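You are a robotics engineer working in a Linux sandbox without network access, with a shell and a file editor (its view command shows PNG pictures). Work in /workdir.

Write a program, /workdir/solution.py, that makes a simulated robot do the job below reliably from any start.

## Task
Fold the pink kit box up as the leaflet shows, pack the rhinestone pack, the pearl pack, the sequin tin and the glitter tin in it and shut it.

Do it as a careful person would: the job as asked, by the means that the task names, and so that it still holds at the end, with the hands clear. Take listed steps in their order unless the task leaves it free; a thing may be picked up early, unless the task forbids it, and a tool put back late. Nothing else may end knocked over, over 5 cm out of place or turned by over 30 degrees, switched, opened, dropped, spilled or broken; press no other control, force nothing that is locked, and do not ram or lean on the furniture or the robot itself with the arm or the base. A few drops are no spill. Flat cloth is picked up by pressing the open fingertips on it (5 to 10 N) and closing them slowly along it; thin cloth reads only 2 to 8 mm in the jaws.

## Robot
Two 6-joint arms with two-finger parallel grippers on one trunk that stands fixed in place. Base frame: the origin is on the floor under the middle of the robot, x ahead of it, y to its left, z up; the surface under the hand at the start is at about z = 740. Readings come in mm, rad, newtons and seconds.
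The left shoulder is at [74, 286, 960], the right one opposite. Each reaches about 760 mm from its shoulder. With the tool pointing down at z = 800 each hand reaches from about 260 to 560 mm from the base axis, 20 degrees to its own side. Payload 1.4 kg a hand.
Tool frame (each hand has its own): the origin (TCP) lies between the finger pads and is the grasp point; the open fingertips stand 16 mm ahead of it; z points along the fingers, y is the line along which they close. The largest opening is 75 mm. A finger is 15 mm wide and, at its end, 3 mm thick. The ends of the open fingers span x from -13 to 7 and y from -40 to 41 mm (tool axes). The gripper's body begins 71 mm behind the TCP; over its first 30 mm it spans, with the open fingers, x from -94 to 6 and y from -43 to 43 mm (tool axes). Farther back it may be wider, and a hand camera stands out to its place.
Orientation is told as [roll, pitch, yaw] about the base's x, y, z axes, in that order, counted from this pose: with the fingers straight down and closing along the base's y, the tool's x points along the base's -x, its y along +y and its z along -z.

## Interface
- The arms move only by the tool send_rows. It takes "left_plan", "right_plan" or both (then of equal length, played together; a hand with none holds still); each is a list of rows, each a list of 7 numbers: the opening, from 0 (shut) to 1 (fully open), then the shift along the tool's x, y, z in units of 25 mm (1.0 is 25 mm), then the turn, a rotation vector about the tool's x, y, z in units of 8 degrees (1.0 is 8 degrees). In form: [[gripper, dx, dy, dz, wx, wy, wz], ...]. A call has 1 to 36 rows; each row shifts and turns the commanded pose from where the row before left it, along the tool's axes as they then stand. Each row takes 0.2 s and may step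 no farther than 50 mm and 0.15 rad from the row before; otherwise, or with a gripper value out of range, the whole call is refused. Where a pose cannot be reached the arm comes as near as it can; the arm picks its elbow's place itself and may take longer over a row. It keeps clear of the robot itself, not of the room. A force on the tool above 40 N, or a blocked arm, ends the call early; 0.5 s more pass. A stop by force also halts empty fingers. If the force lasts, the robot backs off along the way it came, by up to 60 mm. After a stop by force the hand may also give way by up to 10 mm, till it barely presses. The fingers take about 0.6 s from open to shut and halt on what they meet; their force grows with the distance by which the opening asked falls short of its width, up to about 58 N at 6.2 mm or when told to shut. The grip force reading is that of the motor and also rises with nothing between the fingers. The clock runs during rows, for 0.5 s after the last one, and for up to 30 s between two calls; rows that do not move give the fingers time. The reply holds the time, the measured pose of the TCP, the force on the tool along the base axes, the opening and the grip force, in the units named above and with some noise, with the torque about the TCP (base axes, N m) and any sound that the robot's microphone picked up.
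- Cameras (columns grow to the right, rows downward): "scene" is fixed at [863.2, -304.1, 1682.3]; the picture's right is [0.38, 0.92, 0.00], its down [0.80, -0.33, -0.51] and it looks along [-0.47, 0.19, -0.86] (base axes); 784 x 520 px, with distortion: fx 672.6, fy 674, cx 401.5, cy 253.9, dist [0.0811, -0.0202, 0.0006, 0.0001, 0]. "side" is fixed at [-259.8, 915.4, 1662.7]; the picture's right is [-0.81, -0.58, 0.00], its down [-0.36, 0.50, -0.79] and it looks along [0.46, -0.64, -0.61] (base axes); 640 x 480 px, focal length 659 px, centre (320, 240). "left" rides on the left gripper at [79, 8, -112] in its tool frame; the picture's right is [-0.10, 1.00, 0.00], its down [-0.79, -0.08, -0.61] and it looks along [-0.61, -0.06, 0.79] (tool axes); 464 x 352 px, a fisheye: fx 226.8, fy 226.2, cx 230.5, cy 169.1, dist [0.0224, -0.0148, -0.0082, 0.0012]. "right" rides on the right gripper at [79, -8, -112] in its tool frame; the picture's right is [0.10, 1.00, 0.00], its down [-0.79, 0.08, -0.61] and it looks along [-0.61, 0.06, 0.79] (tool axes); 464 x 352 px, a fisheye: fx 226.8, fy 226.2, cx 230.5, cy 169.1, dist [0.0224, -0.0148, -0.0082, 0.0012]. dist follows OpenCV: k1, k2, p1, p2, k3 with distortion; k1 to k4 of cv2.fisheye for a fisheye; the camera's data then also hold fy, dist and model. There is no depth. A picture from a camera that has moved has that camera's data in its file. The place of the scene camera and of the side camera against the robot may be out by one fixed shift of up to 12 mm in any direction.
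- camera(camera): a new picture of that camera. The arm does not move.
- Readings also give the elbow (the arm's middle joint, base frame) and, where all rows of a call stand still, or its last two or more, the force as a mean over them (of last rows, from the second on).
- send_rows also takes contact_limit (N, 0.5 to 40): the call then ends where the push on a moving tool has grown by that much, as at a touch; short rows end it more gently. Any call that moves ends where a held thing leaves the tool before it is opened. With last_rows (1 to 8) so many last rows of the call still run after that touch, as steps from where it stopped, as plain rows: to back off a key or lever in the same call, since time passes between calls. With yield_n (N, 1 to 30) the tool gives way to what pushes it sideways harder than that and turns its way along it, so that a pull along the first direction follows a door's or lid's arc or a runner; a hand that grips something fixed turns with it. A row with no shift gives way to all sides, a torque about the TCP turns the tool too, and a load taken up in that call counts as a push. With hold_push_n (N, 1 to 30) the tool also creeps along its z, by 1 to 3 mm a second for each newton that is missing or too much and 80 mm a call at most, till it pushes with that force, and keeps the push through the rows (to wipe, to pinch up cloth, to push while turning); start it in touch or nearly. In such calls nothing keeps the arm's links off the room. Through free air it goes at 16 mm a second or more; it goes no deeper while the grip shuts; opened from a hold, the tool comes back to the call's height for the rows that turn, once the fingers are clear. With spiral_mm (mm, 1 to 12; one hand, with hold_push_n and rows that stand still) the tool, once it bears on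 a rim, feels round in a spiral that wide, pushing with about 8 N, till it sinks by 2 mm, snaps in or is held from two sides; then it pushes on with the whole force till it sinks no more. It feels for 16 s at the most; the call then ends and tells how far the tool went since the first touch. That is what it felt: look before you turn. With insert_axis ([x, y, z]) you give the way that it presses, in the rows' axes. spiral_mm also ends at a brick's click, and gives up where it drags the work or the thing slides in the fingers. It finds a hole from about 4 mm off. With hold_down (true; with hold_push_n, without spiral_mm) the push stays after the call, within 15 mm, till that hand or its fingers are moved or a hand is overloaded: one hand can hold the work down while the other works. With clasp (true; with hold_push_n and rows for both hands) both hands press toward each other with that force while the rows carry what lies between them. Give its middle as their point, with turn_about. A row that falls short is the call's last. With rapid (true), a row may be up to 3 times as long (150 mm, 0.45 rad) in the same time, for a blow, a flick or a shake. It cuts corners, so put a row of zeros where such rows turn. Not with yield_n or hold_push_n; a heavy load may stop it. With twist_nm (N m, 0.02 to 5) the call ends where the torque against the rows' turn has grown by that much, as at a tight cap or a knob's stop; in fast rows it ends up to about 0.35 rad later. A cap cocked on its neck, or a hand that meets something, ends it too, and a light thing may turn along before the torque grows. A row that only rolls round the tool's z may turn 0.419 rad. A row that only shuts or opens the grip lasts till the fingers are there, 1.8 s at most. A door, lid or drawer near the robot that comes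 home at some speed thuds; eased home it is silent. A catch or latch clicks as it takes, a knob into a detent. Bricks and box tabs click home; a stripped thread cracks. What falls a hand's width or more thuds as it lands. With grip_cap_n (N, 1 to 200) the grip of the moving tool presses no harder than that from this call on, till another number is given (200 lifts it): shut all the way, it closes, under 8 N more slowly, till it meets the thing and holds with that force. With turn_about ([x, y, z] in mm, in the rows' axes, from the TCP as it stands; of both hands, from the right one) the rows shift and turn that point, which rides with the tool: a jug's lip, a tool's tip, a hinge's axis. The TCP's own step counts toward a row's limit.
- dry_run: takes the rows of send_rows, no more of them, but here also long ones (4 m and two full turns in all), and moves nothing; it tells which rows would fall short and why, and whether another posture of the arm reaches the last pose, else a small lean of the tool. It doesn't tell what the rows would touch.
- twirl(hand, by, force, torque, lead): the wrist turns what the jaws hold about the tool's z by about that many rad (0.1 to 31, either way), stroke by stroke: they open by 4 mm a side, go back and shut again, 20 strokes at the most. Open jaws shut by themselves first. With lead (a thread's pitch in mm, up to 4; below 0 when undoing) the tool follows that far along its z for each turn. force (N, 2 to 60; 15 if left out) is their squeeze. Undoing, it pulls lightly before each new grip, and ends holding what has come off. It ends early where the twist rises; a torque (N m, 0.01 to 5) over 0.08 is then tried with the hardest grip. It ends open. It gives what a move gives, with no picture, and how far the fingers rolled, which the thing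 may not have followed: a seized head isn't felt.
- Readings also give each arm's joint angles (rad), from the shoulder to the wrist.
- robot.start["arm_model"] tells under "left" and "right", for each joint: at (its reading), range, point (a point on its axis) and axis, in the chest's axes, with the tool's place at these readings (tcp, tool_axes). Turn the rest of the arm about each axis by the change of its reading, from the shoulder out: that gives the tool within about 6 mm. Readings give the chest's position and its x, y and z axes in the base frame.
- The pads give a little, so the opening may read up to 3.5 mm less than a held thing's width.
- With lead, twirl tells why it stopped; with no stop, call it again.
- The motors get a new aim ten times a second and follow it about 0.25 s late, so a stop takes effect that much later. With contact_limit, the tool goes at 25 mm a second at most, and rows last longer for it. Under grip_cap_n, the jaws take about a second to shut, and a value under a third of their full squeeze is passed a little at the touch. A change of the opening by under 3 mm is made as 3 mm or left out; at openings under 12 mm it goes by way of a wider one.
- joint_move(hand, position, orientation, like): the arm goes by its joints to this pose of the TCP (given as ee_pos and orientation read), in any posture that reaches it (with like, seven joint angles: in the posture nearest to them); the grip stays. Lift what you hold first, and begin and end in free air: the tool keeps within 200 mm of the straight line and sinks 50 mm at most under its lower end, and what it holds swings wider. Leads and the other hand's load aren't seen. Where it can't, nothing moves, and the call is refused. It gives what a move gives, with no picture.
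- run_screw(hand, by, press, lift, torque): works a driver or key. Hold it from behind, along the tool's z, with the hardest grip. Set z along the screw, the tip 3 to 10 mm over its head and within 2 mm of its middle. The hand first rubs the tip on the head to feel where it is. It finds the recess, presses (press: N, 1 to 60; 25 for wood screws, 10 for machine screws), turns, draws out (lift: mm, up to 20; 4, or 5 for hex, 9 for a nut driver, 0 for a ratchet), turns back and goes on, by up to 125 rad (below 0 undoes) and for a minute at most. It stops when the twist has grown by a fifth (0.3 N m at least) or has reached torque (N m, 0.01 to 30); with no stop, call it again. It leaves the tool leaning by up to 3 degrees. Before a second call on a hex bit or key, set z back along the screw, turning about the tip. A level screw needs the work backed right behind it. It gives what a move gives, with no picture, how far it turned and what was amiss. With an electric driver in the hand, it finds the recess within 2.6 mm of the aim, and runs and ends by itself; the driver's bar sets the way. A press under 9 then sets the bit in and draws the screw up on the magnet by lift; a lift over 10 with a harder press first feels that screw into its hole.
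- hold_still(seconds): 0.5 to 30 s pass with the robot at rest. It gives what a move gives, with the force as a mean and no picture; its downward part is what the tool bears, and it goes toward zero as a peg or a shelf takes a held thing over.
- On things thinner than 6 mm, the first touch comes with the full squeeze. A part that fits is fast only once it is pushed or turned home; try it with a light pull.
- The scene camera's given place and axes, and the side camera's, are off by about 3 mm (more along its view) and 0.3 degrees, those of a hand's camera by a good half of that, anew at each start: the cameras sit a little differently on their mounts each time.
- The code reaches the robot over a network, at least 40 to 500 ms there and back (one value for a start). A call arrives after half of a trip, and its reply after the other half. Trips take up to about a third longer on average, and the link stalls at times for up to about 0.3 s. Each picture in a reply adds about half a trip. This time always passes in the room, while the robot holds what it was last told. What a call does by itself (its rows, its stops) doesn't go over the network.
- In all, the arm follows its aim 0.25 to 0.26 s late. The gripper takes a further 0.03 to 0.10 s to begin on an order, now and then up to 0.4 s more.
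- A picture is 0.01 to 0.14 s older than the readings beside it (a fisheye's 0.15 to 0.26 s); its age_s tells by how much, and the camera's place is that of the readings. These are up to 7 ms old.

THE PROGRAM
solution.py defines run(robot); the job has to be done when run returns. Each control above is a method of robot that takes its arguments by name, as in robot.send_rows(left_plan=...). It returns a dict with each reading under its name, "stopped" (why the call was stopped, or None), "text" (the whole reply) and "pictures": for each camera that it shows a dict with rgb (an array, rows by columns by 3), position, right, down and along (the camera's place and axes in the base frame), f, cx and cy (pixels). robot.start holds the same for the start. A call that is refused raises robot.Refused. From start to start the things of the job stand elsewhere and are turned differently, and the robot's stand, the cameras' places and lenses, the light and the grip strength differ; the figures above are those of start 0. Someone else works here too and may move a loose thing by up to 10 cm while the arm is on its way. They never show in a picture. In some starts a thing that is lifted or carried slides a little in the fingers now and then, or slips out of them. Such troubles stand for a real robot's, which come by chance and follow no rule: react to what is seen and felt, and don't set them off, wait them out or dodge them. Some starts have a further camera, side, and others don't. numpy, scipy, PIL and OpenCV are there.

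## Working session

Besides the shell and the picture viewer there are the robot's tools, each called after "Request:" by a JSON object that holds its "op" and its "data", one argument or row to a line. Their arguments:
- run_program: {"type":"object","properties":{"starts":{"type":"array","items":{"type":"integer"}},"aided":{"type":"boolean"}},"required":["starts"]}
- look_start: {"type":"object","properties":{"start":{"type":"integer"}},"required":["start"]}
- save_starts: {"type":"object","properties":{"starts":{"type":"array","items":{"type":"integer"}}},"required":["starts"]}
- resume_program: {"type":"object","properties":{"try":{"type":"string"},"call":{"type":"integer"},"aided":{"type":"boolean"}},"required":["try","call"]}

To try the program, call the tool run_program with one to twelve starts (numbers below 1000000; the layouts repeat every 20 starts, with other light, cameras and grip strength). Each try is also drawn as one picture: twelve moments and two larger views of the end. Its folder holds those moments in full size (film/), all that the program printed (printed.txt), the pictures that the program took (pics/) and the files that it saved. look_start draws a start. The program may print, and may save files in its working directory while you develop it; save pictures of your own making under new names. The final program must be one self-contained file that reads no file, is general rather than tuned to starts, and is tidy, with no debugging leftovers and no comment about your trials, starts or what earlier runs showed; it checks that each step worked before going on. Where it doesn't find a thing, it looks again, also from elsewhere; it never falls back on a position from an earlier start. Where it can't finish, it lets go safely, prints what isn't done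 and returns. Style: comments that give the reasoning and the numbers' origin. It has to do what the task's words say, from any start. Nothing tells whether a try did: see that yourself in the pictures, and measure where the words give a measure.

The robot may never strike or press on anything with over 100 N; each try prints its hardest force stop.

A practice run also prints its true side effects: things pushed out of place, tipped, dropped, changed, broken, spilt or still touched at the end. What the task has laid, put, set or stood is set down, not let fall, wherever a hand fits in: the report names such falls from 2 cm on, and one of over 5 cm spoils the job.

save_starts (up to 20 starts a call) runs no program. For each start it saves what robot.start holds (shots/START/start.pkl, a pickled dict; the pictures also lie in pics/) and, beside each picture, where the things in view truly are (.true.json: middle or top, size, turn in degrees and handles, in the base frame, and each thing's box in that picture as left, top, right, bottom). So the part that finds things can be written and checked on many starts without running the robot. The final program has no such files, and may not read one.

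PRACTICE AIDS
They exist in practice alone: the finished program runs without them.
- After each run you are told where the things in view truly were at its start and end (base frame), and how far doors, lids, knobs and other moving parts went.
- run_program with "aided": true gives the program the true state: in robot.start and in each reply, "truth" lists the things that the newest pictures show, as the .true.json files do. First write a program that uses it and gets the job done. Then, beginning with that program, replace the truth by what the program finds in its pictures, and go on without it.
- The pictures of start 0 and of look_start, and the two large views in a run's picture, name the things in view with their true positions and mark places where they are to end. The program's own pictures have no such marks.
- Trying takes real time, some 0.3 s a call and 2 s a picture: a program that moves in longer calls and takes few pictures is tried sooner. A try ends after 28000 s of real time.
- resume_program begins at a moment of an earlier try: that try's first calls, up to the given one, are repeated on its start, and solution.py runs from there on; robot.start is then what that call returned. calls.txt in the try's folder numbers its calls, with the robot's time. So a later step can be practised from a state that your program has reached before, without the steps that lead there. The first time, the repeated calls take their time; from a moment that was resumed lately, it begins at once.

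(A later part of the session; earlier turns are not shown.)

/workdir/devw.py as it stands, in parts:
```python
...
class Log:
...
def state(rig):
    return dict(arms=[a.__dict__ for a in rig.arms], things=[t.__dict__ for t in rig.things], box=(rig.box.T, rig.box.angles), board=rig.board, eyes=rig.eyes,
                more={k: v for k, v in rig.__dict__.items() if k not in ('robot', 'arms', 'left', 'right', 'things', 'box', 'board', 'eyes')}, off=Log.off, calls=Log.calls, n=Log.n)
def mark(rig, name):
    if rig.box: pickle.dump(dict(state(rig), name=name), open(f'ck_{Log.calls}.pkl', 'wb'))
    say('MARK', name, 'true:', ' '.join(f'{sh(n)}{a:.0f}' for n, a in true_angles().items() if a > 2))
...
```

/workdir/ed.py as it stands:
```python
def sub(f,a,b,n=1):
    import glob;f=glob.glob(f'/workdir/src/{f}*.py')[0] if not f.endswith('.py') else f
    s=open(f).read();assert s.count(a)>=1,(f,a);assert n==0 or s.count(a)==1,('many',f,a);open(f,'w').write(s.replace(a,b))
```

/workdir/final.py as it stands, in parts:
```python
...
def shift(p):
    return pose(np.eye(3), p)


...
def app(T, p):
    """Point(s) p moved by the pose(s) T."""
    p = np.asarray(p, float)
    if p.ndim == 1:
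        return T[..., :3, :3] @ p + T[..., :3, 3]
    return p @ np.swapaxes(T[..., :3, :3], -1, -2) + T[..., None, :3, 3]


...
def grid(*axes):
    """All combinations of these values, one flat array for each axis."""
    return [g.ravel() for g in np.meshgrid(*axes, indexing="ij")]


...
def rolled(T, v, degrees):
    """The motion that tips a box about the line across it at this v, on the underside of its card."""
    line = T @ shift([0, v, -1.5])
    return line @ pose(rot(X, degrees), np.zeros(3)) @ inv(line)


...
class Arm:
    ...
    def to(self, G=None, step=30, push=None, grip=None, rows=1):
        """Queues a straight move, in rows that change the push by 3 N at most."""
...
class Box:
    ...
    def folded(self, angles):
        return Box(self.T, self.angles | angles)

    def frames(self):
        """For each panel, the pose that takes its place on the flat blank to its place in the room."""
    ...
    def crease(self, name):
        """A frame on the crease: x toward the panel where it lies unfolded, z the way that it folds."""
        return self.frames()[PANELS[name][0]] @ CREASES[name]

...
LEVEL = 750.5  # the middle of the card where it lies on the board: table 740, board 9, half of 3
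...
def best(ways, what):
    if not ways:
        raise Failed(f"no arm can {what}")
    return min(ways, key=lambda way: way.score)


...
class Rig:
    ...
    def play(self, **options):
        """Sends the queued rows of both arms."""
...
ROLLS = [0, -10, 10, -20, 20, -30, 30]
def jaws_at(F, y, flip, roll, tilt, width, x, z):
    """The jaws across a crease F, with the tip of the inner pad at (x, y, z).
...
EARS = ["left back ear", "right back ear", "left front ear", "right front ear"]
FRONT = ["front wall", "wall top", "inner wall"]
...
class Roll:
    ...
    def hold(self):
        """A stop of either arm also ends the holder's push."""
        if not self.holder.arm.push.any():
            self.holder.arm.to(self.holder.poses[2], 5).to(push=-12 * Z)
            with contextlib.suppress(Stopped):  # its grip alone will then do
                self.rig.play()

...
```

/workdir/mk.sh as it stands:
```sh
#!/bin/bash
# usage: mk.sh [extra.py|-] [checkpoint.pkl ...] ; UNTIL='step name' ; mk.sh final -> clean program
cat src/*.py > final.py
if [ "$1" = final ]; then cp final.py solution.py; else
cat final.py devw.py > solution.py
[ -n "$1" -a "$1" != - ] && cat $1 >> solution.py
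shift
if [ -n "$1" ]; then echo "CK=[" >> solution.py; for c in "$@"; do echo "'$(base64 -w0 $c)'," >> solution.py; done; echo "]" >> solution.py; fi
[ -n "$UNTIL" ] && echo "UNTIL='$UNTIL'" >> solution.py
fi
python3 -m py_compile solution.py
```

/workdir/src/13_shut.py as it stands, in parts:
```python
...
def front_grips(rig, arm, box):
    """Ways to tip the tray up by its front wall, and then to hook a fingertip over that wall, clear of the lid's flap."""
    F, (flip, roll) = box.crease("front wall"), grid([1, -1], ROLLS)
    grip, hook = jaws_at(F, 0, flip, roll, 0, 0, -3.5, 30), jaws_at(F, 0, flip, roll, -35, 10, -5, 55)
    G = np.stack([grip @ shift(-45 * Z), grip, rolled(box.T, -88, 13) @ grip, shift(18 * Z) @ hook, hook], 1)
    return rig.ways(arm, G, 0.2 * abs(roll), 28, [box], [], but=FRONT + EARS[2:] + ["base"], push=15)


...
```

```bash
cd /workdir && tail -24 /tmp/m3/log.txt | cut -c1-220
```

```text
[848 1564s] MARK shutting the lid true: 
[851 1570s] L74 shut (387,65,-0) bw=0/-1 lid=0/-1
[851 1570s]  plan shut: l 6 1 -20
[861 1589s] L75 bring_l (387,66,-0)
[870 1611s] L76 tuck (387,66,0) lid=56/-1 lf=69/-1
[879 1627s] L77 tuck (387,66,0) lid=59/-1 lf=65/-1
[884 1630s] L78 tuck (387,66,0) lid=56/-1 lf=64/-1
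[893 1647s] L79 tuck (387,66,0) lid=61/-1 lf=57/-1
[898 1650s] L80 tuck (387,66,0) lid=56/-1 lf=57/-1
[907 1666s] L81 tuck (387,66,0) lid=60/-1 lf=51/-1
[912 1669s] L82 tuck (387,66,0) lid=56/-1 lf=51/-1
[921 1685s] L83 tuck (387,66,0) lid=63/-1 lf=35/-1
[926 1695s] L84 shut (388,68,-0) bw=91/-1 lid=62/-1
[931 1700s] L85 shut (388,66,-0) bw=91/-1 lid=62/-1
[934 1706s] L86 shut (388,67,-0) bw=92/-1 lid=61/-1
[939 1711s] L87 shut (388,66,-0) bw=91/-1 lid=62/-1
[942 1716s] L88 shut (388,67,-0) bw=92/-1 lid=61/-1
[947 1722s] L89 shut (388,66,-0) bw=91/-1 lid=62/-1
[950 1727s] L90 shut (388,67,-0) bw=92/-1 lid=61/-1
[955 1733s] L91 shut (388,65,-0) bw=91/-1 lid=63/-1
[958 1738s] L92 shut (388,67,-0) bw=91/-1 lid=63/-1
[963 1744s] L93 shut (388,65,-0) bw=90/-1 lid=64/-1
[963 1744s] GAVE UP the lid does not stay shut
[966 1749s] MARK end true: 
```

```bash
cd /workdir && python3 - <<'E'
from ed import sub
sub('13','''        tucker.to(push[-1], 15)
        rig.play()
''','''        tucker.to(push[-1], 15)
        rig.box = rig.box.folded({"lid": 77, "lid flap": 98})
        rig.play()
''')
sub('13','''def front_grips(rig, arm, box):
    """Ways to tip the tray up by its front wall, and then to hook a fingertip over that wall, clear of the lid's flap."""
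    F, (flip, roll) = box.crease("front wall"), grid([1, -1], ROLLS)
    grip, hook = jaws_at(F, 0, flip, roll, 0, 0, -3.5, 30), jaws_at(F, 0, flip, roll, -35, 10, -5, 55)
    G = np.stack([grip @ shift(-45 * Z), grip, rolled(box.T, -88, 13) @ grip, shift(18 * Z) @ hook, hook], 1)
    return rig.ways(arm, G, 0.2 * abs(roll), 28, [box], [], but=FRONT + EARS[2:] + ["base"], push=15)
''','''def lies_flat(box):
    """Whether the lid's end is too low for a finger to get under it."""
    return app(box.frames()["lid"], [0, 303, 0])[2] < LEVEL + 42


def plan_hook(rig, arm, box):
    """A fingertip is hooked over the front wall, clear of the lid's flap. Before that, the tray may be tipped up by it."""
    F, (flip, roll) = box.crease("front wall"), grid([1, -1], ROLLS)
    grip, hook = jaws_at(F, 0, flip, roll, 0, 0, -3.5, 30), jaws_at(F, 0, flip, roll, -35, 10, -5, 55)
    G = [grip @ shift(-45 * Z), grip, rolled(box.T, -88, 13) @ grip] if lies_flat(box) else [hook @ shift(-45 * Z)]
    G = np.stack(G + [shift(18 * Z) @ hook, hook], 1)
    ways = rig.ways(arm, G, 0.2 * abs(roll), 28, [box], [], but=FRONT + EARS[2:] + ["base"], push=15)
    return best(ways, "hold the tray")
''')
sub('13','''best(front_grips(rig, other, box), "hold the tray"), plan_tuck''','''plan_hook(rig, other, box), plan_tuck''')
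sub('13','''    flat = app(rig.box.frames()["lid"], [0, 303, 0])[2] < LEVEL + 42
''','''    flat = lies_flat(rig.box)
''')
sub('13','''    hold, F = best(front_grips(rig, holder, rig.box), "hold the tray").poses, rig.box.crease("back wall")
    holder.to(hold[3], 15, grip=10).to(hold[4], 4, -3 * Z)''','''    (*_, above, hook), F = plan_hook(rig, holder, rig.box).poses, rig.box.crease("back wall")
    holder.to(above, 15, grip=10).to(hook, 4, -3 * Z)''')
sub('13','@ hold[4]','@ hook',0)
E
./mk.sh && timeout 500 python3 mock3.py 5 2>&1 | tail -5 | cut -c1-300;tail -8 /tmp/m3/log.txt | cut -c1-220
```

```text
[891 1652s] ALL DONE
[851 1570s]  plan shut: l 6 1 -20
[861 1589s] L75 bring_l (387,66,-0)
[870 1611s] L76 tuck (387,66,0) lid=56/-1 lf=69/-1
[879 1627s] L77 tuck (388,65,0) lid=76/-1 lf=92/-1
[886 1648s] L78 shut (388,65,0) bw=89/-1 lid=90/-1
[891 1652s] L79 shut (388,64,-0) bw=89/-1 lid=89/-1
[891 1652s] ALL DONE
[894 1656s] MARK end true: 
```

Request:
{"op": "run_program", "data": {
  "starts": [44,52,45,48],
  "aided": true
}}

```text
start 44: the program ran to its end; ended at 718 s after 388 calls; force stops 0; side effects: none; picture: runs/061_start44/film.png
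truly, at the start (base frame, mm): pink kit box middle [312.0, 225.0, 750.0], turned 45.0 degrees; rhinestone pack middle [590.0, 157.0, 758.0], turned -46.0 degrees; pink kit box inside top [311.0, 226.0, 752.0], turned 45.0 degrees; pearl pack middle [670.0, 80.0, 758.0], turned -162.0 degrees; sequin tin middle [559.0, -159.0, 756.0], turned 76.0 degrees; glitter tin middle [682.0, -35.0, 756.0], turned -134.0 degrees; teal project board middle [311.0, 226.0, 744.0], turned -45.0 degrees; pink kit box right side middle [389.0, 302.0, 750.0], turned to -0.0 degrees (shut 90.0, open 0.0); pink kit box back wall middle [232.0, 305.0, 750.0], turned to -0.0 degrees (shut 90.0, open 0.0); pink kit box front wall middle [392.0, 145.0, 750.0], turned to -0.0 degrees (shut 90.0, open 0.0); pink kit box left side middle [236.0, 149.0, 750.0], turned to -0.0 degrees (shut 90.0, open 0.0); pink kit box wall top middle [414.0, 124.0, 750.0], turned to -0.0 degrees (shut 90.0, open 0.0); pink kit box right back ear middle [309.0, 381.0, 750.0], turned to 0.0 degrees (shut 90.0, open 0.0); pink kit box right front ear middle [468.0, 222.0, 750.0], turned to -0.0 degrees (shut 90.0, open 0.0); pink kit box left back ear middle [156.0, 228.0, 750.0], turned to 0.0 degrees (shut 90.0, open 0.0); pink kit box left front ear middle [316.0, 69.0, 750.0], turned to -0.0 degrees (shut 90.0, open 0.0)
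truly, at the end (base frame, mm): pink kit box middle [408.0, 79.0, 750.0], turned 20.0 degrees; rhinestone pack middle [590.0, 157.0, 758.0], turned -46.0 degrees; pink kit box inside top [407.0, 81.0, 752.0], turned 20.0 degrees; pearl pack middle [670.0, 80.0, 758.0], turned -162.0 degrees; sequin tin middle [559.0, -159.0, 756.0], turned 76.0 degrees; glitter tin middle [683.0, -35.0, 756.0], turned -134.0 degrees; pink kit box lid flap middle [296.0, 384.0, 750.0], turned to 0.0 degrees (shut 90.0, open 0.0); pink kit box lid middle [331.0, 287.0, 751.0], turned to -0.1 degrees (shut 90.0, open 0.0); pink kit box right lid wing middle [422.0, 324.0, 751.0], turned to 0.0 degrees (shut 90.0, open 0.0); pink kit box left lid wing middle [239.0, 257.0, 751.0], turned to 0.2 degrees (shut 90.0, open 0.0); teal project board middle [311.0, 226.0, 744.0], turned -45.0 degrees; pink kit box right back ear middle [450.0, 215.0, 777.0], turned to -5.3 degrees (shut 90.0, open 0.0); pink kit box back wall middle [369.0, 186.0, 751.0], turned to 0.0 degrees (shut 90.0, open 0.0); pink kit box left back ear middle [288.0, 155.0, 777.0], turned to -4.3 degrees (shut 90.0, open 0.0); kit box leaflet middle [606.0, 459.0, 873.0], turned -56.0 degrees; pink kit box left front ear middle [365.0, -56.0, 777.0], turned to -4.3 degrees (shut 90.0, open 0.0)
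truly, parts that move: pink kit box right side turns from 90 (shut) to 0 (open) degrees: -0 at the start, -0 to 144.5 on the way, 84.8 at the end; pink kit box back wall turns from 90 (shut) to 0 (open) degrees: -0 at the start, -0.1 to 0.9 on the way, 0 at the end; pink kit box front wall turns from 90 (shut) to 0 (open) degrees: -0 at the start, -0 to 0.2 on the way, 0 at the end; pink kit box left side turns from 90 (shut) to 0 (open) degrees: -0 at the start, -0 to 141.9 on the way, 84.1 at the end; pink kit box wall top turns from 90 (shut) to 0 (open) degrees: -0 at the start, -0.1 to -0 on the way, -0 at the end; pink kit box right back ear turns from 90 (shut) to 0 (open) degrees: 0 at the start, -18.7 to 0.5 on the way, -5.3 at the end; pink kit box right front ear turns from 90 (shut) to 0 (open) degrees: -0 at the start, -18.4 to 0.4 on the way, -5.1 at the end; pink kit box left back ear turns from 90 (shut) to 0 (open) degrees: 0 at the start, -15.9 to 0.9 on the way, -4.3 at the end
[385 711s] CRASH run:2272 mark:2257 _pickle.PicklingError: Can't pickle <class '<run_path>.Arm'>: import of module '<run_path>' failed

start 52: the program ran to its end; ended at 700 s after 341 calls; force stops 1, the hardest at 40 N; side effects: none; picture: runs/061_start52/film.png
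truly, at the start (base frame, mm): pink kit box middle [326.0, 94.0, 750.0], turned 0.0 degrees; rhinestone pack middle [318.0, -343.0, 758.0], turned -109.0 degrees; pink kit box inside top [326.0, 96.0, 752.0], turned 0.0 degrees; pearl pack middle [212.0, -263.0, 758.0], turned -25.0 degrees; sequin tin middle [458.0, -101.0, 758.0], turned 158.0 degrees; glitter tin middle [403.0, -201.0, 758.0], turned -61.0 degrees; pink kit box left front ear middle [219.0, -19.0, 750.0], turned to -0.0 degrees (shut 90.0, open 0.0); pink kit box front wall middle [327.0, -19.0, 750.0], turned to -0.0 degrees (shut 90.0, open 0.0); pink kit box left side middle [218.0, 94.0, 750.0], turned to -0.0 degrees (shut 90.0, open 0.0); teal project board middle [326.0, 96.0, 744.0], turned -90.0 degrees; pink kit box wall top middle [327.0, -49.0, 750.0], turned to -0.0 degrees (shut 90.0, open 0.0); pink kit box inner wall middle [327.0, -78.0, 750.0], turned to -0.0 degrees (shut 90.0, open 0.0); pink kit box right front ear middle [435.0, -18.0, 750.0], turned to -0.0 degrees (shut 90.0, open 0.0); pink kit box right side middle [434.0, 95.0, 750.0], turned to -0.0 degrees (shut 90.0, open 0.0); pink kit box left back ear middle [218.0, 206.0, 750.0], turned to 0.0 degrees (shut 90.0, open 0.0); pink kit box back wall middle [326.0, 207.0, 750.0], turned to -0.0 degrees (shut 90.0, open 0.0)
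truly, at the end (base frame, mm): pink kit box middle [375.0, 153.0, 750.0], turned 0.0 degrees; rhinestone pack middle [318.0, -343.0, 758.0], turned -109.0 degrees; pink kit box inside top [375.0, 154.0, 752.0], turned 0.0 degrees; pearl pack middle [212.0, -263.0, 758.0], turned -25.0 degrees; sequin tin middle [458.0, -101.0, 758.0], turned 158.0 degrees; glitter tin middle [403.0, -201.0, 758.0], turned -61.0 degrees; pink kit box left lid wing middle [277.0, 377.0, 751.0], turned to 0.0 degrees (shut 90.0, open 0.0); pink kit box lid flap middle [374.0, 477.0, 750.0], turned to 0.0 degrees (shut 90.0, open 0.0); pink kit box lid middle [374.0, 374.0, 751.0], turned to -0.1 degrees (shut 90.0, open 0.0); pink kit box left back ear middle [291.0, 265.0, 777.0], turned to 0.7 degrees (shut 90.0, open 0.0); pink kit box right lid wing middle [472.0, 378.0, 751.0], turned to 0.0 degrees (shut 90.0, open 0.0); pink kit box back wall middle [375.0, 266.0, 751.0], turned to 0.1 degrees (shut 90.0, open 0.0); pink kit box right back ear middle [464.0, 265.0, 776.0], turned to -11.4 degrees (shut 90.0, open 0.0); pink kit box left side middle [291.0, 152.0, 777.0], turned to 83.7 degrees (shut 90.0, open 0.0); pink t-shirt middle [387.0, 690.0, 762.0], its own corners (two of the hem, then the upper outer ends) [[336.0, 667.0, 743.0], [391.0, 696.0, 742.0], [419.0, 628.0, 741.0], [343.0, 805.0, 741.0]], the middle of its top edge [432.0, 725.0, 742.0], 22% lying open; pink kit box right side middle [459.0, 153.0, 777.0], turned to 85.3 degrees (shut 90.0, open 0.0)
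truly, parts that move: pink kit box left front ear turns from 90 (shut) to 0 (open) degrees: -0 at the start, -12.2 to 0.7 on the way, 0.7 at the end; pink kit box front wall turns from 90 (shut) to 0 (open) degrees: -0 at the start, -0 to 0.3 on the way, 0.1 at the end; pink kit box left side turns from 90 (shut) to 0 (open) degrees: -0 at the start, -0 to 140.5 on the way, 83.7 at the end; pink kit box wall top turns from 90 (shut) to 0 (open) degrees: -0 at the start, -0 to -0 on the way, -0 at the end; pink kit box inner wall turns from 90 (shut) to 0 (open) degrees: -0 at the start, -0 to -0 on the way, -0 at the end; pink kit box right front ear turns from 90 (shut) to 0 (open) degrees: -0 at the start, -27.9 to 0.7 on the way, -11.4 at the end; pink kit box right side turns from 90 (shut) to 0 (open) degrees: -0 at the start, -0 to 146.8 on the way, 85.3 at the end; pink kit box left back ear turns from 90 (shut) to 0 (open) degrees: 0 at the start, -12.2 to 0.7 on the way, 0.7 at the end
[338 690s] CRASH run:2272 mark:2257 _pickle.PicklingError: Can't pickle <class '<run_path>.Arm'>: import of module '<run_path>' failed

start 45: the program ran to its end; ended at 787 s after 409 calls; force stops 0; side effects: none; picture: runs/061_start45/film.png
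truly, at the start (base frame, mm): pink kit box middle [430.0, 196.0, 750.0], turned 0.0 degrees; rhinestone pack middle [417.0, -246.0, 757.0], turned -126.0 degrees; pink kit box inside top [430.0, 198.0, 752.0], turned 0.0 degrees; pearl pack middle [565.0, -83.0, 758.0], turned 139.0 degrees; sequin tin middle [501.0, -235.0, 758.0], turned 134.0 degrees; glitter tin middle [291.0, -110.0, 758.0], turned 102.0 degrees; pink kit box left front ear middle [322.0, 83.0, 750.0], turned to -0.0 degrees (shut 90.0, open 0.0); pink kit box left side middle [321.0, 196.0, 750.0], turned to -0.0 degrees (shut 90.0, open 0.0); pink kit box front wall middle [430.0, 83.0, 750.0], turned to -0.0 degrees (shut 90.0, open 0.0); pink kit box wall top middle [430.0, 53.0, 750.0], turned to -0.0 degrees (shut 90.0, open 0.0); pink kit box inner wall middle [430.0, 24.0, 750.0], turned to 0.0 degrees (shut 90.0, open 0.0); teal project board middle [430.0, 198.0, 744.0], turned -90.0 degrees; pink kit box left back ear middle [321.0, 308.0, 750.0], turned to 0.0 degrees (shut 90.0, open 0.0); pink kit box right front ear middle [538.0, 84.0, 750.0], turned to -0.0 degrees (shut 90.0, open 0.0); pink kit box right side middle [538.0, 197.0, 750.0], turned to -0.0 degrees (shut 90.0, open 0.0); pink kit box back wall middle [429.0, 310.0, 750.0], turned to -0.0 degrees (shut 90.0, open 0.0)
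truly, at the end (base frame, mm): pink kit box middle [368.0, 87.0, 750.0], turned 10.0 degrees; rhinestone pack middle [417.0, -246.0, 757.0], turned -126.0 degrees; pink kit box inside top [368.0, 89.0, 752.0], turned 10.0 degrees; pearl pack middle [565.0, -83.0, 758.0], turned 139.0 degrees; sequin tin middle [501.0, -235.0, 758.0], turned 134.0 degrees; glitter tin middle [291.0, -110.0, 758.0], turned 102.0 degrees; pink kit box lid flap middle [313.0, 407.0, 750.0], turned to 0.0 degrees (shut 90.0, open 0.0); pink kit box lid middle [331.0, 305.0, 750.0], turned to -0.0 degrees (shut 90.0, open 0.0); pink kit box left lid wing middle [234.0, 292.0, 751.0], turned to 0.1 degrees (shut 90.0, open 0.0); pink kit box right lid wing middle [426.0, 325.0, 751.0], turned to 0.0 degrees (shut 90.0, open 0.0); pink kit box left back ear middle [265.0, 184.0, 777.0], turned to -0.5 degrees (shut 90.0, open 0.0); pink kit box back wall middle [349.0, 199.0, 750.0], turned to 0.0 degrees (shut 90.0, open 0.0); pink kit box right back ear middle [436.0, 212.0, 777.0], turned to -8.5 degrees (shut 90.0, open 0.0); teal project board middle [430.0, 198.0, 744.0], turned -90.0 degrees; pink kit box inner wall middle [397.0, -83.0, 751.0], turned to 0.0 degrees (shut 90.0, open 0.0); pink kit box left front ear middle [303.0, -38.0, 777.0], turned to -0.5 degrees (shut 90.0, open 0.0)
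truly, parts that move: pink kit box left front ear turns from 90 (shut) to 0 (open) degrees: -0 at the start, -10.8 to -0 on the way, -0.5 at the end; pink kit box left side turns from 90 (shut) to 0 (open) degrees: -0 at the start, -0 to 139.8 on the way, 81.8 at the end; pink kit box front wall turns from 90 (shut) to 0 (open) degrees: -0 at the start, -0 to 0.3 on the way, 0 at the end; pink kit box wall top turns from 90 (shut) to 0 (open) degrees: -0 at the start, -0 to 0.1 on the way, 0 at the end; pink kit box inner wall turns from 90 (shut) to 0 (open) degrees: 0 at the start, 0 to 0 on the way, 0 at the end; pink kit box left back ear turns from 90 (shut) to 0 (open) degrees: 0 at the start, -10.7 to 0.1 on the way, -0.5 at the end; pink kit box right front ear turns from 90 (shut) to 0 (open) degrees: -0 at the start, -21.5 to 0.7 on the way, -8.5 at the end; pink kit box right side turns from 90 (shut) to 0 (open) degrees: -0 at the start, -0 to 143.9 on the way, 85.2 at the end
[406 779s] CRASH run:2272 mark:2257 _pickle.PicklingError: Can't pickle <class '<run_path>.Arm'>: import of module '<run_path>' failed

start 48: the program ran to its end; ended at 642 s after 373 calls; force stops 1, the hardest at 40 N; side effects: none; picture: runs/061_start48/film.png
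truly, at the start (base frame, mm): pink kit box middle [379.0, 113.0, 750.0], turned -8.0 degrees; rhinestone pack middle [365.0, -150.0, 758.0], turned -9.0 degrees; pink kit box inside top [379.0, 114.0, 752.0], turned -8.0 degrees; pearl pack middle [541.0, -336.0, 758.0], turned -99.0 degrees; sequin tin middle [435.0, -390.0, 755.0], turned 114.0 degrees; glitter tin middle [250.0, -241.0, 758.0], turned -27.0 degrees; pink kit box left front ear middle [257.0, 16.0, 750.0], turned to -0.0 degrees (shut 90.0, open 0.0); pink kit box left side middle [272.0, 128.0, 750.0], turned to -0.0 degrees (shut 90.0, open 0.0); pink kit box front wall middle [363.0, 0.0, 750.0], turned to -0.0 degrees (shut 90.0, open 0.0); pink kit box wall top middle [359.0, -29.0, 750.0], turned to 0.0 degrees (shut 90.0, open 0.0); teal project board middle [380.0, 61.0, 744.0], turned -89.0 degrees; pink kit box inner wall middle [355.0, -58.0, 750.0], turned to 0.0 degrees (shut 90.0, open 0.0); pink kit box left back ear middle [288.0, 239.0, 750.0], turned to 0.0 degrees (shut 90.0, open 0.0); pink kit box right front ear middle [470.0, -14.0, 750.0], turned to -0.0 degrees (shut 90.0, open 0.0); pink kit box right side middle [486.0, 97.0, 750.0], turned to -0.0 degrees (shut 90.0, open 0.0); pink kit box back wall middle [395.0, 225.0, 750.0], turned to -0.0 degrees (shut 90.0, open 0.0)
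truly, at the end (base frame, mm): pink kit box middle [356.0, 102.0, 750.0], turned -2.0 degrees; rhinestone pack middle [365.0, -150.0, 758.0], turned -9.0 degrees; pink kit box inside top [356.0, 104.0, 752.0], turned -2.0 degrees; pearl pack middle [541.0, -336.0, 758.0], turned -99.0 degrees; sequin tin middle [435.0, -390.0, 755.0], turned 114.0 degrees; glitter tin middle [250.0, -242.0, 758.0], turned -27.0 degrees; pink kit box lid flap middle [365.0, 427.0, 750.0], turned to 0.0 degrees (shut 90.0, open 0.0); pink kit box left lid wing middle [265.0, 330.0, 751.0], turned to 0.5 degrees (shut 90.0, open 0.0); pink kit box lid middle [362.0, 324.0, 750.0], turned to -0.0 degrees (shut 90.0, open 0.0); pink kit box left back ear middle [275.0, 217.0, 777.0], turned to 0.4 degrees (shut 90.0, open 0.0); pink kit box right lid wing middle [460.0, 324.0, 751.0], turned to 0.2 degrees (shut 90.0, open 0.0); pink kit box back wall middle [359.0, 216.0, 750.0], turned to 0.0 degrees (shut 90.0, open 0.0); pink t-shirt middle [437.0, 640.0, 762.0], its own corners (two of the hem, then the upper outer ends) [[386.0, 617.0, 743.0], [441.0, 646.0, 742.0], [469.0, 578.0, 741.0], [393.0, 755.0, 741.0]], the middle of its top edge [482.0, 675.0, 742.0], 22% lying open; pink kit box right back ear middle [447.0, 212.0, 777.0], turned to -10.4 degrees (shut 90.0, open 0.0); pink kit box inner wall middle [351.0, -70.0, 751.0], turned to -0.0 degrees (shut 90.0, open 0.0); pink kit box left side middle [271.0, 105.0, 777.0], turned to 82.8 degrees (shut 90.0, open 0.0)
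truly, parts that move: pink kit box left front ear turns from 90 (shut) to 0 (open) degrees: -0 at the start, -12.8 to 0.4 on the way, 0.3 at the end; pink kit box left side turns from 90 (shut) to 0 (open) degrees: -0 at the start, -0 to 140.8 on the way, 82.8 at the end; pink kit box front wall turns from 90 (shut) to 0 (open) degrees: -0 at the start, -0 to 0.3 on the way, 0.1 at the end; pink kit box wall top turns from 90 (shut) to 0 (open) degrees: 0 at the start, -0.1 to 0 on the way, -0.1 at the end; pink kit box inner wall turns from 90 (shut) to 0 (open) degrees: 0 at the start, 0 to 0 on the way, -0 at the end; pink kit box left back ear turns from 90 (shut) to 0 (open) degrees: 0 at the start, -12.8 to 0.4 on the way, 0.4 at the end; pink kit box right front ear turns from 90 (shut) to 0 (open) degrees: -0 at the start, -26.2 to -0 on the way, -10.2 at the end; pink kit box right side turns from 90 (shut) to 0 (open) degrees: -0 at the start, -0 to 147.5 on the way, 87.4 at the end
[370 634s] CRASH run:2272 mark:2257 _pickle.PicklingError: Can't pickle <class '<run_path>.Arm'>: import of module '<run_path>' failed
```

```bash
cd /workdir && python3 - <<'E'
from ed import sub
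sub('devw.py',"'things', 'box', 'board', 'eyes')}","'things', 'box', 'board', 'eyes', 'holder', 'slips')}")
sub('devw.py',"    if rig.box: pickle.dump(dict(state(rig), name=name), open(f'ck_{Log.calls}.pkl', 'wb'))","    with contextlib.suppress(Exception): pickle.dump(dict(state(rig), name=name), open(f'ck_{Log.calls}.pkl', 'wb'))")
E
cat > lg.sh <<'E'
#!/bin/bash
# compact log: lg.sh run [from-pattern]
sed -n "/${2:-cal }/,\$p" runs/$1/log.txt | sed -E 's/^\[([0-9]+) [0-9]+s\] +/\1 /; s/ \(the readings are from after the stop\)//; s/; the commanded pose is now the measured one//; s/stopped in row/row/; s/the force on the tool passed its limit at/FORCE/; s/the held thing left the tool/LEFT/; s/ e\(-?[01],-?[01],-?[01]\)//; s/ L[0-9]+ / /; s/ inspect / /; s/ pinch / /' | awk '{ if ($0 ~ /^[0-9]+ (l|r)(s|lw|f) [lr] y/) printf "%s", $0" => "; else print }' | sed -E 's/=> [0-9]+ /=> /' | cut -c1-${W:-170}
E
chmod +x lg.sh; for s in 44 52 45 48; do echo == $s; ./lg.sh 061_start$s; done
```

```text
== 44
115 cal  7 2 1 2 1 1 3 3 2 1 0 10 7 2 3 3 1 1 1 1 1 1 off [4. 7.] ['scene', 'side']
115 MARK the sides true: 
123 (316,232,45) rs=0/-0
134 rs l y0 f1 r0 t17: 0>26 g 0,1,6,7,10,8,7,7,4,4 => (315,230,45) rs=7/7
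153 rs l y0 f1 r0 t36: 7>50 g 0,0,10,9,7,4,3,4,2,0 => (306,222,44) rs=12/12
172 rs l y0 f1 r0 t36: 12>59 g 0,15,11,8,5,7,3,2,0,2 => (301,217,43) rs=22/22
193 STOP row 3 (left hand): LEFT @ fold<fold_<raise_flap<raise_sides
195 letting go: row 3 (left hand): LEFT
204 (294,211,42) rs=35/35
209 rs l y0 f1 r0 t32: 35>134 g 0,0,4,4 => (294,211,42) rs=72/73
222 rs l y-28 f1 r0 t32: 72>156 g 0,4,5,4 => (293,210,42) rs=83/84
235 rs l y-28 f1 r0 t32: 83>156 g 0,4,4,5 => (292,210,42) rs=86/86
246 bring (293,210,42)
246 drag to (400,85,19)
255 drag (401,82,20)
263 (401,82,20) ls=1/0
272 ls l y-55 f-1 r0 t17: 1>26 g 0,5,16,15,13,10,8,8 => (401,82,20) ls=9/9
295 ls l y0 f-1 r0 t36: 9>56 g 0,5,8,9,11,10,8,6,3,6,18,18,18,17 => (405,83,20) ls=21/21
316 ls l y-28 f-1 r0 t36: 21>84 g 0,2,11,7,3,6,5,2,1,8,8,8 => (410,85,21) ls=31/33
339 ls l y-28 f-1 r0 t36: 31>135 g 0,3,4,10,2,3,0,0,0,0,0,0,0,0 => (410,85,20) ls=69/70
351 ls l y-28 f-1 r0 t32: 69>156 g 0,5,4 => (411,85,20) ls=81/83
364 ls l y-55 f-1 r0 t32: 81>156 g 0,3,4,4 => (411,85,20) ls=83/84
377 ls l y0 f-1 r12 t32: 83>161 g 0,4,4,5 => (411,85,20) ls=82/84
385 CRASH run:2272 mark:2257 _pickle.PicklingError: Can't pickle <class '<run_path>.Arm'>: import of module '<run_path>' failed
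== 52
136 cal  11 4 5 2 3 1 0 2 1 x 1 0 12 x 7 2 2 2 x 1 3 x 2 1 1 2 off [-4. -8.] ['scene', 'side']
136 MARK the sides true: 
144 (322,86,0) rs=0/-0
153 rs l y0 f1 r0 t17: 0>26 g 0,4,15,14,12,10,7,7 => (322,87,0) rs=8/9
172 STOP row 5 (left hand): LEFT @ lift<fold<fold_<raise_flap
175 rs l y28 f1 r12 t36: 8>57 g 0,8,11,10,7,4,9,5,4,6,0,0,0 => (318,86,0) rs=20/22
195 STOP stopped (left hand): FORCE 40 N @ fold<fold_<raise_flap<raise_sides
196 STOP row 1 (left hand): LEFT @ fold<fold_<raise_flap<raise_sides
198 letting go: row 1 (left hand): LEFT
207 (283,88,-3) rs=62/61
211 rs l y0 f1 r0 t32: 62>156 g 0,6,6 => (281,88,-3) rs=83/84
224 rs l y0 f1 r12 t32: 83>156 g 0,4,5,4 => (281,88,-3) rs=86/88 (rfe 0/-11) (rbe 0/-11)
235 bring (281,88,-3) (rbe 0/-11)
235 drag to (366,144,0)
244 drag (367,145,-0) (rfe 0/-11) (rbe 0/-11)
252 (367,145,-0) ls=0/0 (rfe 0/-11) (rbe 0/-11)
262 ls l y0 f-1 r0 t17: 0>26 g 0,0,0,16,14,12,10,8,7 => (366,144,-0) ls=8/8 (rfe 0/-11) (rbe 0/-11)
284 ls l y-28 f-1 r0 t36: 8>55 g 0,0,7,16,15,12,10,7,6,8,7,5,5 => (368,144,-0) ls=25/25 (rfe 0/-11) (rbe 0/-11)
305 ls l y0 f-1 r0 t30: 25>128 g 0,0,3,16,10,9,3,7,1,5,0,0 => (371,145,0) ls=67/68 (rfe 0/-11) (rbe 0/-11)
317 ls l y0 f-1 r0 t26: 67>156 g 0,5,5 => (371,145,0) ls=82/81 (rfe 0/-11) (rbe 0/-11)
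330 ls l y0 f-1 r0 t26: 82>156 g 0,4,4,4 => (371,145,0) ls=84/84 (rfe 0/-11) (rbe 0/-11)
338 CRASH run:2272 mark:2257 _pickle.PicklingError: Can't pickle <class '<run_path>.Arm'>: import of module '<run_path>' failed
== 45
120 cal  9 3 4 1 2 0 1 3 1 2 3 2 8 6 1 x 4 3 2 2 2 1 1 off [-2. -7.] ['scene', 'side']
120 MARK the sides true: 
128 (428,189,0) ls=0/-0
137 ls l y-28 f1 r0 t17: 0>26 g 0,1,15,13,11,9,7,6 => (427,189,0) ls=9/9
156 ls l y-28 f1 r0 t30: 9>48 g 0,4,16,14,11,8,6,6,4,4 => (429,189,0) ls=20/22
176 ls l y-28 f1 r0 t30: 20>80 g 0,0,9,11,8,3,6,6,6,6,5 => (431,189,-0) ls=28/30
200 ls l y-28 f1 r0 t30: 28>130 g 0,0,9,7,6,5,4,0,0,0,0,0,0,0,0 => (431,189,-0) ls=67/68
212 ls l y-28 f1 r0 t26: 67>156 g 0,6,5 => (431,188,-0) ls=79/81
225 ls l y-28 f1 r0 t26: 79>156 g 0,5,5,5 => (432,188,-0) ls=82/82
238 ls l y-28 f1 r0 t26: 82>161 g 0,5,4,5 => (432,188,-0) ls=82/83
249 bring (432,188,-0)
249 drag to (383,85,10)
258 drag (382,83,10)
266 (382,83,10) rs=0/0
275 rs l y28 f1 r0 t17: 0>26 g 0,0,12,11,9,7,4,5 => (383,83,10) rs=8/9
292 rs l y55 f1 r0 t24: 8>40 g 0,12,10,7,4,7,3,2 => (382,83,10) rs=18/19
310 rs l y55 f1 r0 t24: 18>50 g 0,8,12,8,4,6,6,3,3 => (380,83,10) rs=26/27
330 STOP row 5 (left hand): LEFT @ lift<fold<fold_<raise_flap
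333 rs l y28 f1 r0 t36: 26>66 g 0,7,8,8,7,10,6,4,4,6,6,3,3,2 => (371,79,10) rs=34/35
359 rs l y0 f1 r0 t36: 34>135 g 0,2,3,3,2,3,3,2,1,0,0,0,0,0,0,4,3 => (371,79,10) rs=78/79
372 rs l y0 f1 r0 t32: 78>156 g 0,2,5,5 => (369,79,10) rs=82/84
385 rs l y0 f1 r0 t32: 82>156 g 0,4,5,4 => (369,79,10) rs=83/85
398 rs l y0 f1 r-12 t32: 83>161 g 0,4,4,4 => (367,79,10) rs=83/85 (rfe 0/-8) (rbe 0/-8)
406 CRASH run:2272 mark:2257 _pickle.PicklingError: Can't pickle <class '<run_path>.Arm'>: import of module '<run_path>' failed
== 48
120 cal  10 4 3 1 2 2 3 1 1 3 3 15 5 6 5 4 1 2 x 1 1 1 3 off [11. -5.] ['scene', 'side']
120 MARK the sides true: 
129 (390,108,-8) ls=0/-0
137 ls r y55 f1 r0 t17: 0>26 g 0,12,12,10,8,4,5 => (390,108,-8) ls=8/8
157 STOP row 5 (left hand): LEFT @ lift<fold<fold_<raise_flap
160 ls l y-55 f1 r0 t36: 8>58 g 0,1,14,12,10,7,8,4,7,4,0,0,0 => (393,108,-9) ls=23/22
179 ls l y-55 f1 r0 t30: 23>76 g 0,3,10,6,6,6,7,3,6,6 => (394,108,-9) ls=33/33
197 STOP row 5 (left hand): FORCE 40 N @ bend_over<fold<fold_<raise_flap
198 STOP stopped (left hand): LEFT @ play<bend_over<fold<fold_
200 ls l y-55 f1 r0 t30: 33>129 g 0,0,10,2,2,2,2,3,5,2,2,2 => (397,107,-9) ls=52/53
213 ls l y0 f-1 r12 t32: 52>147 g 0,1,1 => (397,107,-9) ls=73/75
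225 ls l y0 f-1 r0 t26: 73>156 g 0,5,4 => (398,107,-9) ls=80/82
238 ls l y0 f-1 r0 t26: 80>156 g 0,6,5,4 => (398,107,-9) ls=84/84
249 bring (398,107,-9)
249 drag to (404,102,0)
258 drag (401,100,-1)
266 (400,100,-1) rs=0/1
274 rs l y28 f1 r0 t17: 0>26 g 0,16,15,12,9,6,6 => (401,100,-1) rs=11/10
292 rs l y55 f1 r12 t24: 11>42 g 0,8,10,8,6,3,7,3,2 => (399,99,-1) rs=21/20
311 rs l y55 f1 r12 t30: 21>76 g 0,8,10,6,8,3,6,5,6,6 => (391,98,-1) rs=28/29
333 STOP row 4 (left hand): LEFT @ lift<fold<fold_<raise_flap
336 rs l y0 f1 r0 t36: 28>75 g 0,5,9,6,7,6,9,6,6,5,14,12,11,2,2,2 => (372,97,-2) rs=38/39
349 rs l y0 f1 r0 t32: 38>136 g 0,0,5,3 => (369,97,-2) rs=73/74
362 rs l y0 f1 r0 t32: 73>156 g 0,4,5,5 => (367,97,-2) rs=88/87 (rfe 0/-10) (rbe 0/-10)
370 CRASH run:2272 mark:2257 _pickle.PicklingError: Can't pickle <class '<run_path>.Arm'>: import of module '<run_path>' failed
```

```bash
cd /workdir && ./mk.sh
```

```text
(no output)
```

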